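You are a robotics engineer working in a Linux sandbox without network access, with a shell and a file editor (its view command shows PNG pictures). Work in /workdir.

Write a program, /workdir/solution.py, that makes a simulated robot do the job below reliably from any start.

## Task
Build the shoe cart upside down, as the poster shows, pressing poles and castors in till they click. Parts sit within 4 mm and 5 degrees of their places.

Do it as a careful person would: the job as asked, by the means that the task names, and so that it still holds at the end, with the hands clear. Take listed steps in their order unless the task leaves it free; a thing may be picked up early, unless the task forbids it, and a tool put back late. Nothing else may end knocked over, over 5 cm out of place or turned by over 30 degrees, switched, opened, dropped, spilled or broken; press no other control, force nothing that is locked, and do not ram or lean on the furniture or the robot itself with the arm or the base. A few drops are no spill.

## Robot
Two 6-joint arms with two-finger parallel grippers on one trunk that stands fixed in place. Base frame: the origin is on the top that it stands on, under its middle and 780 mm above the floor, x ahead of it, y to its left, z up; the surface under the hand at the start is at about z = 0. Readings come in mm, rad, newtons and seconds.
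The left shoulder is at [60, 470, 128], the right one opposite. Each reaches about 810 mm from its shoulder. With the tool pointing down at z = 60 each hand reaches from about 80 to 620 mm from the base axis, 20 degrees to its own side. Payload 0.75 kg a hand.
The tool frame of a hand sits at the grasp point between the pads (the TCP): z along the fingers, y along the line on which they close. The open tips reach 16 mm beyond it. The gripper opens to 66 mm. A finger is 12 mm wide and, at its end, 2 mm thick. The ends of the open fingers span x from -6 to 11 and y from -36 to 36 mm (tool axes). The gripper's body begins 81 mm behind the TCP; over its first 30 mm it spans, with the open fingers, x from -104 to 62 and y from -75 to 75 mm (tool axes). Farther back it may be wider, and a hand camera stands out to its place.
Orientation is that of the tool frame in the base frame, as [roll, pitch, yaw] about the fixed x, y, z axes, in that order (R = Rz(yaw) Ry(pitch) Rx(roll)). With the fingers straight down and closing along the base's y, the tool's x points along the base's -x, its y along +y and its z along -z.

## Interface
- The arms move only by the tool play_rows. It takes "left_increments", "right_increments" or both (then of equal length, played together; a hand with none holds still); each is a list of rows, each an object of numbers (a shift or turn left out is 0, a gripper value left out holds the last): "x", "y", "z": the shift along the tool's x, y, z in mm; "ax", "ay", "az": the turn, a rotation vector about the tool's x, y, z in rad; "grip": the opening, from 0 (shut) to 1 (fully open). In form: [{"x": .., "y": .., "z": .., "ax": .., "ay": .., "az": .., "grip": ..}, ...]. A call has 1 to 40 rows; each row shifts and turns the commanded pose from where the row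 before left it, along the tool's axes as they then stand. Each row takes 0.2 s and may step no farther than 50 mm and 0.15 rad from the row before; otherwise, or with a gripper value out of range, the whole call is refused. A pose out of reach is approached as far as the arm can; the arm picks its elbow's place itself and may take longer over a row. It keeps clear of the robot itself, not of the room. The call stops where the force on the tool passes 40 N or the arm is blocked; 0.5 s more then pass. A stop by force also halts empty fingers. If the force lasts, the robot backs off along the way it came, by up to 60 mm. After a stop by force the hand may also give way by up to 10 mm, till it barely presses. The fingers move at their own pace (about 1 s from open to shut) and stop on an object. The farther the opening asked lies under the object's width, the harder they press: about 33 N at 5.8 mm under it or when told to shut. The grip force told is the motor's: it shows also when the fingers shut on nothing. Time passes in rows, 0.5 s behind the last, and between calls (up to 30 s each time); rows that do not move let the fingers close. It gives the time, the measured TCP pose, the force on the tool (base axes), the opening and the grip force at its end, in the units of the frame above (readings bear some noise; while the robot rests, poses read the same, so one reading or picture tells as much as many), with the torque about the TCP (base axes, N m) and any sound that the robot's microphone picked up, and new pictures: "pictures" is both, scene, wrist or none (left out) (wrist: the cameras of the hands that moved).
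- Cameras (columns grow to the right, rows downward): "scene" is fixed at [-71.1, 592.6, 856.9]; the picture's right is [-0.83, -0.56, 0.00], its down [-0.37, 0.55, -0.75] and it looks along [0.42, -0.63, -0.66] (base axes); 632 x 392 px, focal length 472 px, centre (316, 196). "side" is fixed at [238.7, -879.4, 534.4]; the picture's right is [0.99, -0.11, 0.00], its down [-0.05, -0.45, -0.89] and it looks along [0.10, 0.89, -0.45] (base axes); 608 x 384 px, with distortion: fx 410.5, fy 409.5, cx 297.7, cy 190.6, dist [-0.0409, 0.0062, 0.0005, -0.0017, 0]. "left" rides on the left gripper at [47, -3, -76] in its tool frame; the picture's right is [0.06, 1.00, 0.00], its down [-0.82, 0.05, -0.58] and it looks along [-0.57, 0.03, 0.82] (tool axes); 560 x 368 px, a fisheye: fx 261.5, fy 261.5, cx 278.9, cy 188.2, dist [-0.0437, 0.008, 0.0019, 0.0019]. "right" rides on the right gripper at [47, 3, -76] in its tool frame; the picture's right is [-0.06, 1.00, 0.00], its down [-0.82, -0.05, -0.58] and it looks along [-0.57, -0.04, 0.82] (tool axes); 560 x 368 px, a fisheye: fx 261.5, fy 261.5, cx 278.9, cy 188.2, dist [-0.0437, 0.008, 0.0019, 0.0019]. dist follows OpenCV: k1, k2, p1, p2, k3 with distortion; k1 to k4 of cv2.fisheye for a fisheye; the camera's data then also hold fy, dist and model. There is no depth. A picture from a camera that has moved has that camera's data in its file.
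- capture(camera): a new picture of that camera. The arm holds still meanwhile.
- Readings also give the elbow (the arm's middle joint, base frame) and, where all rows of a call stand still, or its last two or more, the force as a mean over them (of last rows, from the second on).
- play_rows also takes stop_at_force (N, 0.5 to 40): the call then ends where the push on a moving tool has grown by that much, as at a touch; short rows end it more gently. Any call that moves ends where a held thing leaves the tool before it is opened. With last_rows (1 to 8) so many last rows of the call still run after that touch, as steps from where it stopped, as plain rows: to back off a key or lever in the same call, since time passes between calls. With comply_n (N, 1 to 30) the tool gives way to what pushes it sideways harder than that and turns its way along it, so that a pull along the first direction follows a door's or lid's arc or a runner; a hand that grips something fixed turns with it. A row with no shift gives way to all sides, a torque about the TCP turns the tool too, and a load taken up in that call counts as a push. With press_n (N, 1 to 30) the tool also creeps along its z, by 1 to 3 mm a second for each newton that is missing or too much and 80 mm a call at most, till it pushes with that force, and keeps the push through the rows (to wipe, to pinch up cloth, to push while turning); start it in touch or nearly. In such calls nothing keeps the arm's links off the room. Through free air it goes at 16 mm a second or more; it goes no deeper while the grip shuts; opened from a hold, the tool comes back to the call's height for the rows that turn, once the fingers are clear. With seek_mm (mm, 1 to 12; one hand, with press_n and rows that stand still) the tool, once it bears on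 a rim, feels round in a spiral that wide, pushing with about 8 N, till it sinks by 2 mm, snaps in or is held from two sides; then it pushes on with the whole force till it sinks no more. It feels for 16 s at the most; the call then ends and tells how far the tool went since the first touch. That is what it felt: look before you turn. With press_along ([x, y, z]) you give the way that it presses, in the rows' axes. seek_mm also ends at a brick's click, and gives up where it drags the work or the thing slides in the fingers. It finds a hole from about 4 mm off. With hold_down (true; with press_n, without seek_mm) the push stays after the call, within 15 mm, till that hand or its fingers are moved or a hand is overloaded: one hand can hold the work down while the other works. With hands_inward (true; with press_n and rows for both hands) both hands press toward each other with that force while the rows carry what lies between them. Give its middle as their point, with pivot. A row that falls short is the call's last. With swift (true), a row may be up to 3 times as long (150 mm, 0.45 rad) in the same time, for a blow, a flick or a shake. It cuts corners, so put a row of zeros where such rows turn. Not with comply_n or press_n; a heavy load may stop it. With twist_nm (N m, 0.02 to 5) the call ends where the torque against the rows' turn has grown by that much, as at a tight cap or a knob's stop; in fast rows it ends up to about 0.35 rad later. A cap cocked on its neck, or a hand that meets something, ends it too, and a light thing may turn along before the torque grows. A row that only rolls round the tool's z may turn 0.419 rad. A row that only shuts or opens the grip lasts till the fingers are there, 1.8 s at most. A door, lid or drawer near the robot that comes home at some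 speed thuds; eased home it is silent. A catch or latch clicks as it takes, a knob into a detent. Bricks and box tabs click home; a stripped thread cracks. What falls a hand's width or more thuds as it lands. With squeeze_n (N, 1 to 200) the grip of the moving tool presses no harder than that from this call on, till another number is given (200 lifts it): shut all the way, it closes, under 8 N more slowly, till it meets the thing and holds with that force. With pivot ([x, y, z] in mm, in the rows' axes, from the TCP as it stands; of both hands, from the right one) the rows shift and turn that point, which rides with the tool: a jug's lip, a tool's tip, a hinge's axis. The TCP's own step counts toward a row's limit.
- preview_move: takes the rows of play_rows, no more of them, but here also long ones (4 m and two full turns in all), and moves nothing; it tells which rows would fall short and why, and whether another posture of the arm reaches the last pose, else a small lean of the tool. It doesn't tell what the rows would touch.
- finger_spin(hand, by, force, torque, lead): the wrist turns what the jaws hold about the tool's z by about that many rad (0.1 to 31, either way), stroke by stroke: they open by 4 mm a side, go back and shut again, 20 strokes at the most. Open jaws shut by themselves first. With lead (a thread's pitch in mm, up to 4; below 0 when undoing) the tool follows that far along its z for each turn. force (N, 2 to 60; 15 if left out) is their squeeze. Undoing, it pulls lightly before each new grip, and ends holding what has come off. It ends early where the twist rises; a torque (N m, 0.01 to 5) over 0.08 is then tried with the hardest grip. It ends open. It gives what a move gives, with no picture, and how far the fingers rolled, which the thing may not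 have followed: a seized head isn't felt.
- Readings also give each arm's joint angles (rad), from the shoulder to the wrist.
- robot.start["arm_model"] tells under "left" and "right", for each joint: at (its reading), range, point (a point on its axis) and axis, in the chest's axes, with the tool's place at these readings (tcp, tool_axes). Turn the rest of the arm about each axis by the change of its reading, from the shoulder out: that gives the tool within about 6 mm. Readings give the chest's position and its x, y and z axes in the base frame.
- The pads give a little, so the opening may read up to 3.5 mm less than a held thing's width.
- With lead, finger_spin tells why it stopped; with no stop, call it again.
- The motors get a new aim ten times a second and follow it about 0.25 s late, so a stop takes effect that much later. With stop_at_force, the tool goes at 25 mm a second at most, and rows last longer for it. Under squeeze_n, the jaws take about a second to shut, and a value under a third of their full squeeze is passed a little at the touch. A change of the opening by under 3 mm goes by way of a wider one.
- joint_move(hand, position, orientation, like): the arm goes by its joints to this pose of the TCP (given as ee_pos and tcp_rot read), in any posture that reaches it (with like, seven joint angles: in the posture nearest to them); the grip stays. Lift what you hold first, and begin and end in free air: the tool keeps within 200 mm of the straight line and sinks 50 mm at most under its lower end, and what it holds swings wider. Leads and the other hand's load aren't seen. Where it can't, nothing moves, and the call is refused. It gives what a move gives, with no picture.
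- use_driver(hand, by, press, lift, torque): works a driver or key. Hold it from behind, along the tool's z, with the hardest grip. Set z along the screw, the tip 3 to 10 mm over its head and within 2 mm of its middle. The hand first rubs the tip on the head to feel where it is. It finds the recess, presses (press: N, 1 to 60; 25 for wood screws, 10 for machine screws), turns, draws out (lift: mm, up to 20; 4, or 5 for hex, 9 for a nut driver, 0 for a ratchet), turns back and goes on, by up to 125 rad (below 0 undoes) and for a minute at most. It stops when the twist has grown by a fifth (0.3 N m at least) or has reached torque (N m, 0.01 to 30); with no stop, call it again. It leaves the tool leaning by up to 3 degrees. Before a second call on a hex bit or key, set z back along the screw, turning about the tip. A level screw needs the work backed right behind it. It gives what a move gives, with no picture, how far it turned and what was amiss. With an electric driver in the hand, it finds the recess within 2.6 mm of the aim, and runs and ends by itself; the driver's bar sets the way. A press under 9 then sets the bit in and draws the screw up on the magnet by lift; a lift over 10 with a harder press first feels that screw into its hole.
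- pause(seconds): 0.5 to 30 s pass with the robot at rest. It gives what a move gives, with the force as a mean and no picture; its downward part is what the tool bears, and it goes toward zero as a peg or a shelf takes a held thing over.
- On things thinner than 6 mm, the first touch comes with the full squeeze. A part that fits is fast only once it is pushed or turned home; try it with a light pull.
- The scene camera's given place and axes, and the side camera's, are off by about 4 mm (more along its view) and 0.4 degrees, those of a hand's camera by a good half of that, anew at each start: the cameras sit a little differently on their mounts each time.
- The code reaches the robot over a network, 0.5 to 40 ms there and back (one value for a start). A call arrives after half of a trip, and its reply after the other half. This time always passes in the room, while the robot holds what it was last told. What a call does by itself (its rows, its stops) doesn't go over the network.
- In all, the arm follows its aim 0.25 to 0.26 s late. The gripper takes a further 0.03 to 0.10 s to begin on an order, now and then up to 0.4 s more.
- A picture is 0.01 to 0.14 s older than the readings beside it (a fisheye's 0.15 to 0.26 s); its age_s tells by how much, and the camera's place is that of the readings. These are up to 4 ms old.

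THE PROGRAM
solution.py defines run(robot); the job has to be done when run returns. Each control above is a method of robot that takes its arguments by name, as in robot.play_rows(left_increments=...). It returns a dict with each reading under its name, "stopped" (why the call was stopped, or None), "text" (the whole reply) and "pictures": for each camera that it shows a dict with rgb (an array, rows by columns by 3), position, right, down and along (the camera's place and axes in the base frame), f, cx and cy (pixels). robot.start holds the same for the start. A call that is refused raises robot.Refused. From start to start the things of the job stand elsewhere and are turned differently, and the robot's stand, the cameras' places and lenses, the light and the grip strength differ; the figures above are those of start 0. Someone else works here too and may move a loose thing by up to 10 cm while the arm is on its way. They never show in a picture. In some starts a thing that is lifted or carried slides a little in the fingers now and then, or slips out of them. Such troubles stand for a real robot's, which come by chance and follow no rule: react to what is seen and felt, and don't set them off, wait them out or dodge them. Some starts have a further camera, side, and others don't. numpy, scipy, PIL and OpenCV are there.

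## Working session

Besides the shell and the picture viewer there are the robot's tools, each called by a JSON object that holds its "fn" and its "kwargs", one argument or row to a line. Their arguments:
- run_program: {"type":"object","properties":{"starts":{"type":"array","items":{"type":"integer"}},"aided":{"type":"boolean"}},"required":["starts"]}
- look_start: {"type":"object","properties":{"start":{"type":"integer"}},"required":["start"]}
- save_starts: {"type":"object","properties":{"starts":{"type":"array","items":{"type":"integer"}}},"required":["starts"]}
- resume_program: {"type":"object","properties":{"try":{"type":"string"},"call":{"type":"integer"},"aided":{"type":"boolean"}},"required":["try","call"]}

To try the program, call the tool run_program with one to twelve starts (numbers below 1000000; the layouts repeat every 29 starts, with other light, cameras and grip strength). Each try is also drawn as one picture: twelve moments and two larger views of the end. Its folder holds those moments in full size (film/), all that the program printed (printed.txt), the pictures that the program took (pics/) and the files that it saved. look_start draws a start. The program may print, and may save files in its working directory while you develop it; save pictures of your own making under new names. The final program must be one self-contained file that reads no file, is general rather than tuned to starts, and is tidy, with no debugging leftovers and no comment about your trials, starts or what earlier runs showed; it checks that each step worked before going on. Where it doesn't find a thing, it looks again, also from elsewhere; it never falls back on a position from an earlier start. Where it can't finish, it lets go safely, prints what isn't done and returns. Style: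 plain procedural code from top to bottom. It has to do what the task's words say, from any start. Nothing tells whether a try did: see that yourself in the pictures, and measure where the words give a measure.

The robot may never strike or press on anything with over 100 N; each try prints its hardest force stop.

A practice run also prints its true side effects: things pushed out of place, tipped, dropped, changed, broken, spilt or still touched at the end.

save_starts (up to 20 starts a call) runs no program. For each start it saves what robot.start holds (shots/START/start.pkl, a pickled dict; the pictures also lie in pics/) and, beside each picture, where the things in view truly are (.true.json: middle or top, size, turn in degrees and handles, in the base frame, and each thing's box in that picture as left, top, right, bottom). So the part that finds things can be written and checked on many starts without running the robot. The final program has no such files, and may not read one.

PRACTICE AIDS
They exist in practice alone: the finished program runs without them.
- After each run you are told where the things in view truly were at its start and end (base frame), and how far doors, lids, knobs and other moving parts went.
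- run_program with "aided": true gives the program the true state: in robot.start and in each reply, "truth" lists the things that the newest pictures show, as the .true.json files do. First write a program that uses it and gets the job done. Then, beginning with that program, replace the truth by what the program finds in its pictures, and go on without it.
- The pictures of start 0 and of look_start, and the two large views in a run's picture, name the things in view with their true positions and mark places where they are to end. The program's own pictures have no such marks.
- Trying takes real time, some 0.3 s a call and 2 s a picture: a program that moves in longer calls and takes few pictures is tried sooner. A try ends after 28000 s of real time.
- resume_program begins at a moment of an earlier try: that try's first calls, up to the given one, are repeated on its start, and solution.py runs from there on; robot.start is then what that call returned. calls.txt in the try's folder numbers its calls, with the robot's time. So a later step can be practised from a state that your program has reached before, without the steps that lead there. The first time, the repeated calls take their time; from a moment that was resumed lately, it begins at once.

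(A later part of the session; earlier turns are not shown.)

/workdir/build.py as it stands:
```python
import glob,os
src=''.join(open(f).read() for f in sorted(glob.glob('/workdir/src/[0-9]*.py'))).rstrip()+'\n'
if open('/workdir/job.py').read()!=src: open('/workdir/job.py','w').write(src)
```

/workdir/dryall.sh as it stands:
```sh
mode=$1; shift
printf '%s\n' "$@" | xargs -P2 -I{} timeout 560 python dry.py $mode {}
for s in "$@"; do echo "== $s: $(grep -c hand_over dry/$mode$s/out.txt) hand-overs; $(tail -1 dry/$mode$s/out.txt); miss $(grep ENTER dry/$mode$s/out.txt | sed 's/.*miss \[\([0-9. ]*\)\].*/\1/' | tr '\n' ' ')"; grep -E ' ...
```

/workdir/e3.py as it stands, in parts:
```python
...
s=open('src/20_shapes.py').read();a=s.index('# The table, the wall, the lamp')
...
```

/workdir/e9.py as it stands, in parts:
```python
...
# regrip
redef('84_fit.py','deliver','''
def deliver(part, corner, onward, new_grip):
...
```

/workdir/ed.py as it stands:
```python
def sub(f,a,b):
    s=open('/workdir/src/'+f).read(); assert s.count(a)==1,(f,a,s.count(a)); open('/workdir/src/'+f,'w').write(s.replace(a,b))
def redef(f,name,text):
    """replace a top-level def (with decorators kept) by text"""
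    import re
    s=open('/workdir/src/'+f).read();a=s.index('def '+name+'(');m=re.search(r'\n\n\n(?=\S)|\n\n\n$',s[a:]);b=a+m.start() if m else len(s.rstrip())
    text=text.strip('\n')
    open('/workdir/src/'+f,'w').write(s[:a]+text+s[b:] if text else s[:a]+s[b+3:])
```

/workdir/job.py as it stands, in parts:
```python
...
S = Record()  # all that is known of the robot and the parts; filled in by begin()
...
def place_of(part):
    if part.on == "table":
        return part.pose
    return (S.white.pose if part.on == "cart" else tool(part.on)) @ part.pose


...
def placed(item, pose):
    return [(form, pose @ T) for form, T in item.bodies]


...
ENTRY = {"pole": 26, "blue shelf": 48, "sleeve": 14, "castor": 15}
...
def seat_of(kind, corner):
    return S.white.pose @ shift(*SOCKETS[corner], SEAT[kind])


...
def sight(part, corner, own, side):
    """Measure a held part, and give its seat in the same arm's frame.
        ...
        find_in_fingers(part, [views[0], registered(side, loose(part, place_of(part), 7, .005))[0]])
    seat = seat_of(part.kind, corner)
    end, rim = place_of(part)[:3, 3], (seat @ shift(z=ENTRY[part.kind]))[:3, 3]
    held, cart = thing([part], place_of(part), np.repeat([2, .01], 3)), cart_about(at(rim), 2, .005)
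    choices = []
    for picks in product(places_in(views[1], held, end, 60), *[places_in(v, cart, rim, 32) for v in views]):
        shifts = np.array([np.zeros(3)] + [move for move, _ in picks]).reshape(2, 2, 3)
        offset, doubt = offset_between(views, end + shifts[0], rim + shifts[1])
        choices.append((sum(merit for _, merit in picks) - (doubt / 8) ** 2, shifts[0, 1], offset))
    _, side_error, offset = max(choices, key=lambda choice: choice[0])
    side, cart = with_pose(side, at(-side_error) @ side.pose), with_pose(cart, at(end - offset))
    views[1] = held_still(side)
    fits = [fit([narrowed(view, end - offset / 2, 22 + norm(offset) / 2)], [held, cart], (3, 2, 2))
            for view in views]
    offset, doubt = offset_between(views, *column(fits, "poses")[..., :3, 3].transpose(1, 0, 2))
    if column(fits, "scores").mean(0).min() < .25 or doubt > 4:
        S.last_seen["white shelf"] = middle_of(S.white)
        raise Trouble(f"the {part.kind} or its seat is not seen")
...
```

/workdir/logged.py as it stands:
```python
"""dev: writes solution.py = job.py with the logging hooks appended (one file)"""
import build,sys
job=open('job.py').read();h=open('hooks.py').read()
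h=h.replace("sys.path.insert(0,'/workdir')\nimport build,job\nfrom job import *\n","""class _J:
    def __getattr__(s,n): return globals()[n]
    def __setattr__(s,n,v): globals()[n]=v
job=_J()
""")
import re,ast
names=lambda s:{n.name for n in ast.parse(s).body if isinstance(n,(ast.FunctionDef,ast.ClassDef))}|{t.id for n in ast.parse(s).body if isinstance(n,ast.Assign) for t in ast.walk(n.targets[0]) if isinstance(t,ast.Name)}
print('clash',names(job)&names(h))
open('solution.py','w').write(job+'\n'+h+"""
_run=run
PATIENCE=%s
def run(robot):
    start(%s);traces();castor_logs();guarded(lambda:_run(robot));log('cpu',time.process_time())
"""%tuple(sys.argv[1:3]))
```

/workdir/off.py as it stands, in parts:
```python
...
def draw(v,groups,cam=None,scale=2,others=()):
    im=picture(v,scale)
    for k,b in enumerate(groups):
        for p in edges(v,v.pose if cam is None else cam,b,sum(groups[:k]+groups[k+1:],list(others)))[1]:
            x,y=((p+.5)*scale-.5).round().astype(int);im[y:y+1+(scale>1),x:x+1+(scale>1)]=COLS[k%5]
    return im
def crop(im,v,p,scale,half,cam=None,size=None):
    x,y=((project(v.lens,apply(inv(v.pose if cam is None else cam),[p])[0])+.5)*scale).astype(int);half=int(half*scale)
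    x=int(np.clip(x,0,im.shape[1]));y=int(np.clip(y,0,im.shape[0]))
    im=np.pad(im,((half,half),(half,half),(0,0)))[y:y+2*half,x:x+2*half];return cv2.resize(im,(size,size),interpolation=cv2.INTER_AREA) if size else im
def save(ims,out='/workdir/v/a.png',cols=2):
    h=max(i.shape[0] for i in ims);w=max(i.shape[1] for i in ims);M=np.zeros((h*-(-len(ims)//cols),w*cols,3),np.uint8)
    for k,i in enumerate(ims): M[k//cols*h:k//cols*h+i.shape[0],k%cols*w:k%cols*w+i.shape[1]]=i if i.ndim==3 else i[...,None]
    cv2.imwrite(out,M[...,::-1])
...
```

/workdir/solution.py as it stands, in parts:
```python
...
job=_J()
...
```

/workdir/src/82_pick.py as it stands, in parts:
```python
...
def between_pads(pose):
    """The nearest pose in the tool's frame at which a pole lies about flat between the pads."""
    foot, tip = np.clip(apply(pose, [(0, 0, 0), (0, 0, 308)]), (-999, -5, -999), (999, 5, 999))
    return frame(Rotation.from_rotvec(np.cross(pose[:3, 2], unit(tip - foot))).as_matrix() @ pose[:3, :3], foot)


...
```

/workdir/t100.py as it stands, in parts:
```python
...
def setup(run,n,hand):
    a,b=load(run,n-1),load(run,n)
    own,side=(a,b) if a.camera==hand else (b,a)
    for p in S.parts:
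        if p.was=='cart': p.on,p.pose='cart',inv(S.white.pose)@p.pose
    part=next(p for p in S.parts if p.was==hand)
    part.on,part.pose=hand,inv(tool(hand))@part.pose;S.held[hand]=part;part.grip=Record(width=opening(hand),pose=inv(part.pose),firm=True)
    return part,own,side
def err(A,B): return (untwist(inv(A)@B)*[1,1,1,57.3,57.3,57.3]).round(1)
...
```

```bash
cd /workdir; sed -i 's/(-999, -5, -999), (999, 5, 999)/(-999, -3, -999), (999, 3, 999)/' src/82_pick.py; cat > t108.py <<'E'
from t100 import *
ims=[];pi=job.places_in
def pl(v,item,point,r):
    res=pi(v,item,point,r);print('   ',v.camera,item.parts[0].kind,[(s.round().tolist(),round(m,2)) for s,m in res]);return res
job.places_in=pl
ft=job.fit;last=[]
def f2(v,t,*a):
    r=ft(v,t,*a)
    if len(t)==2: last.append((v[0],t,r))
    return r
job.fit=f2
for run,ns,c in (('036_start71',[157],1),('035_start43',[43,45],0),('033_start37',[46,48],0)):
    P=None
    for n in ns:
        part,own,side=setup(run,n,'right');S.last_seen={}
        if P is not None: part.pose=P
        P0=part.pose
        try: r=sight(part,c,own,side);print(run,n,(inv(r)@place_of(part))[:3,3]-[0,0,ENTRY[part.kind]],err(seat_of(part.kind,c),r)[:3],err(P0,part.pose))
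        except Trouble as e: print(e)
        P=part.pose
    for v,t,r in last[-2:]: ims.append(crop(draw(v,[placed(i,T) for i,T in zip(t,r.poses)],scale=4),v,place_of(part)[:3,3],4,50,size=400))
save(ims,cols=2)
E
python t108.py | sed 's/np.float64//g; s/\.0//g'
```

```text
    left castor [([4, 2, -1], (0.64)), ([11, 4, 2], (0.32)), ([7, 2, 2], (0.23)), ([0, 0, -2], (0.22))]
    right white shelf [([4, 1, 1], (0.6)), ([3, -2, -0], (0.46)), ([6, 4, 2], (0.42)), ([7, 0, 1], (0.38))]
    left white shelf [([7, 3, -1], (0.81)), ([8, 1, 4], (0.46)), ([6, 5, -6], (0.46)), ([8, -1, 9], (0.3))]
036_start71 157 [ 6.5   9.65 283] [ 2.8  0.9 -0.2] [ 12.3  -1.3  -2.3  -1.1 -13.7  -0.1]
    left pole [([1, 5, -10], (0.73)), ([1, 2, -5], (0.6)), ([1, 8, -19], (0.53)), ([1, -1, 1], (0.51))]
    right white shelf [([1, -3, -0], (0.91)), ([3, 0, 1], (0.41)), ([3, -6, -0], (0.37)), ([-1, -7, -1], (0.53))]
    left white shelf [([1, 4, -6], (0.74)), ([1, -1, 1], (0.49)), ([1, -7, 10], (0.41)), ([1, 2, -4], (0.5))]
035_start43 43 [-03  4.55 24.67] [-1.  -3.7  1.8] [-0.9  0.4 -1.2  0.1  0.5 -0.1]
    left pole [([6, 4, -9], (0.62)), ([7, 9, -17], (0.69)), ([5, 0, -2], (0.6)), ([7, 7, -14], (0.65))]
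    right white shelf [([-3, 3, -0], (0.81)), ([1, 2, 1], (0.48)), ([-5, -1, -2], (0.37)), ([-0, 6, 1], (0.4))]
    left white shelf [([1, 4, -6], (0.6)), ([1, -1, 1], (0.44)), ([-1, 4, -6], (0.42)), ([1, 2, -4], (0.38))]
035_start43 45 [ 6.16 -3.33 -5.63] [-6.3 -1.2 15. ] [ 0.9 -0.   0.5  0.  -0.2 -0. ]
    left pole [([0, 2, -6], (0.62)), ([0, 4, -10], (0.48)), ([-1, -1, 3], (0.39)), ([-2, -2, 8], (0.39))]
    right white shelf [([0, -5, -1], (0.9)), ([1, -0, 0], (0.4)), ([-0, -7, -1], (0.72)), ([-2, -1, -1], (0.36))]
    left white shelf [([1, 0, -2], (0.64)), ([5, -0, -1], (0.45)), ([-0, -3, 6], (0.46)), ([-1, 6, -10], (0.34))]
033_start37 46 [-1.68  7.78 28.11] [ 1.7 -4.   1.9] [ 2.2  0.7  0.3  0.2 -0.5  0. ]
    left pole [([7, 1, -4], (0.63)), ([7, 3, -12], (0.6)), ([5, -5, 9], (0.46)), ([6, -2, 1], (0.55))]
    right white shelf [([-4, 0, -1], (0.78)), ([-8, 0, -2], (0.48)), ([0, -0, -0], (0.43)), ([-4, -3, -2], (0.46))]
    left white shelf [([-1, 0, -1], (0.49)), ([3, -0, -1], (0.44)), ([-1, -4, 7], (0.47)), ([-2, 5, -8], (0.3))]
033_start37 48 [ 6.61 -2.61 -2.92] [-6.7 -2.4 11.6] [-1.  -0.  -0.4 -0.   0.2  0. ]
```

View /workdir/v/a.png

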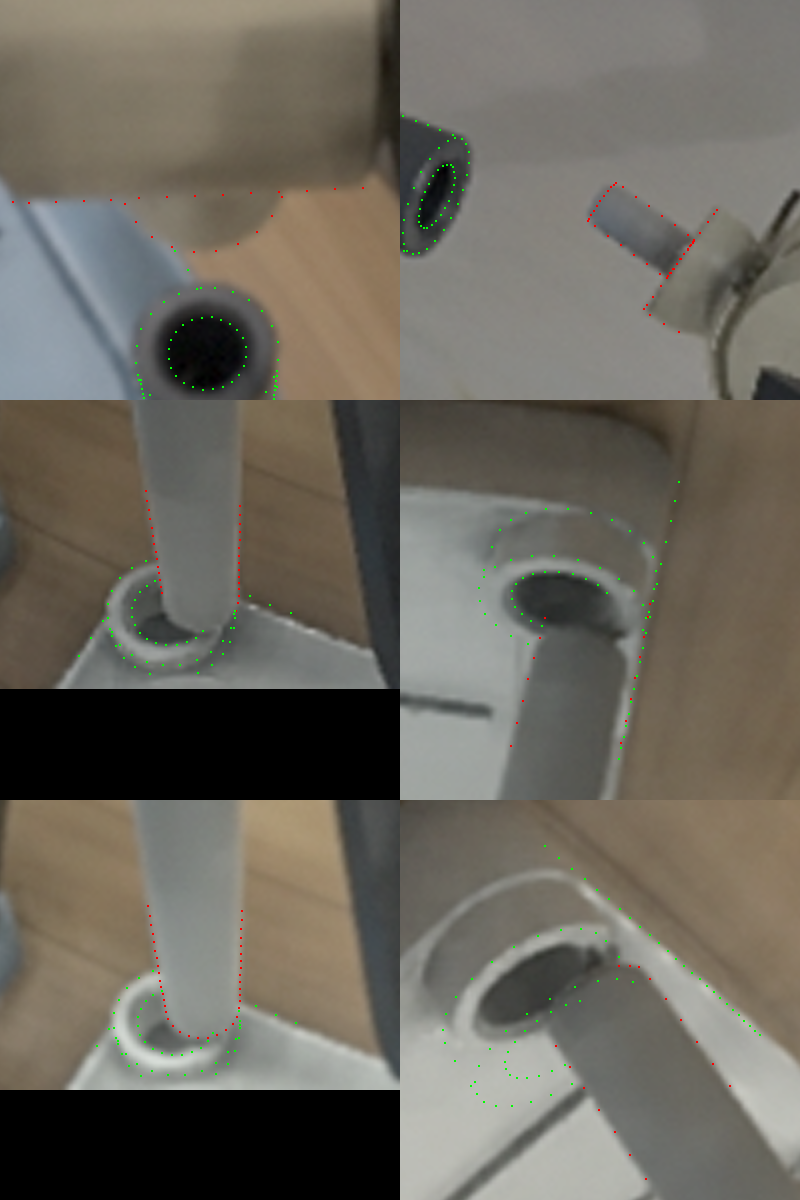

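```bash
cd /workdir; python - <<'E'
from ed import *
sub('84_fit.py','''        choices.append((sum(merit for _, merit in picks) - (doubt / 8) ** 2, shifts[0, 1], offset))
''','''        unlikely = (doubt / 8) ** 2 + max(5 - offset[2], 0) / 50  # the end is held over the rim
        choices.append((sum(merit for _, merit in picks) - unlikely, shifts[0, 1], offset))
''')
E
python -c "import build"; (python t108.py | grep ^03; python t104.py 036_start47 036_start55 | cut -c1-110) & timeout 200 bash dryall.sh blind 13; wait; tail -3 dry/blind13/out.txt; awk 'length>120' job.py
```

```text
036_start71 157 [ 6.5   9.65 28.03] [ 2.8  0.9 -0.2] [ 12.3  -1.3  -2.3  -1.1 -13.7  -0.1]
035_start43 43 [-0.03  4.55 24.67] [-1.  -3.7  1.8] [-0.9  0.4 -1.2  0.1  0.5 -0.1]
035_start43 45 [ 4.65 -5.94  4.59] [-5.7  0.8  4.1] [-0.1 -0.1 -0.1 -0.   0.2  0. ]
033_start37 46 [-1.68  7.78 28.11] [ 1.7 -4.   1.9] [ 2.2  0.7  0.3  0.2 -0.5  0. ]
033_start37 48 [ 4.78 -4.74  5.2 ] [-4.8 -0.3  3.5] [-1.  -0.  -0.4 -0.   0.2  0. ]
== 13: 2 hand-overs; RSS 212; miss 0.9 0.7 0.7 0.7 1.6 1.4 0.9 0.5 4.8 0.6 1. 1. 1.2 1.8 5.2 1.1 5.8 0.9 0.7 
      1    LET GO sleeve [ 548. -330.    2.]
      1    LET GO castor [ 549. -282.   21.]
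[528 49s] end
TOTAL sim 810 s, 417 calls, 112 pictures, cpu 43
RSS 212
```

```bash
cd /workdir && python -c "import build" && python logged.py 2000 4300 && ls -la solution.py job.py && wc -l job.py solution.py && ls runs | tail -15
```

```text
clash set()
-rw-r--r-- 1 agent agent 118817 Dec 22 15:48 job.py
-rw-r--r-- 1 agent agent 127796 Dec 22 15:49 solution.py
  2555 job.py
  2687 solution.py
  5242 total
034_start42
035_start38
035_start40
035_start43
035_start44
036_start45
036_start47
036_start48
036_start49
036_start52
036_start53
036_start55
036_start56
036_start57
036_start71
```

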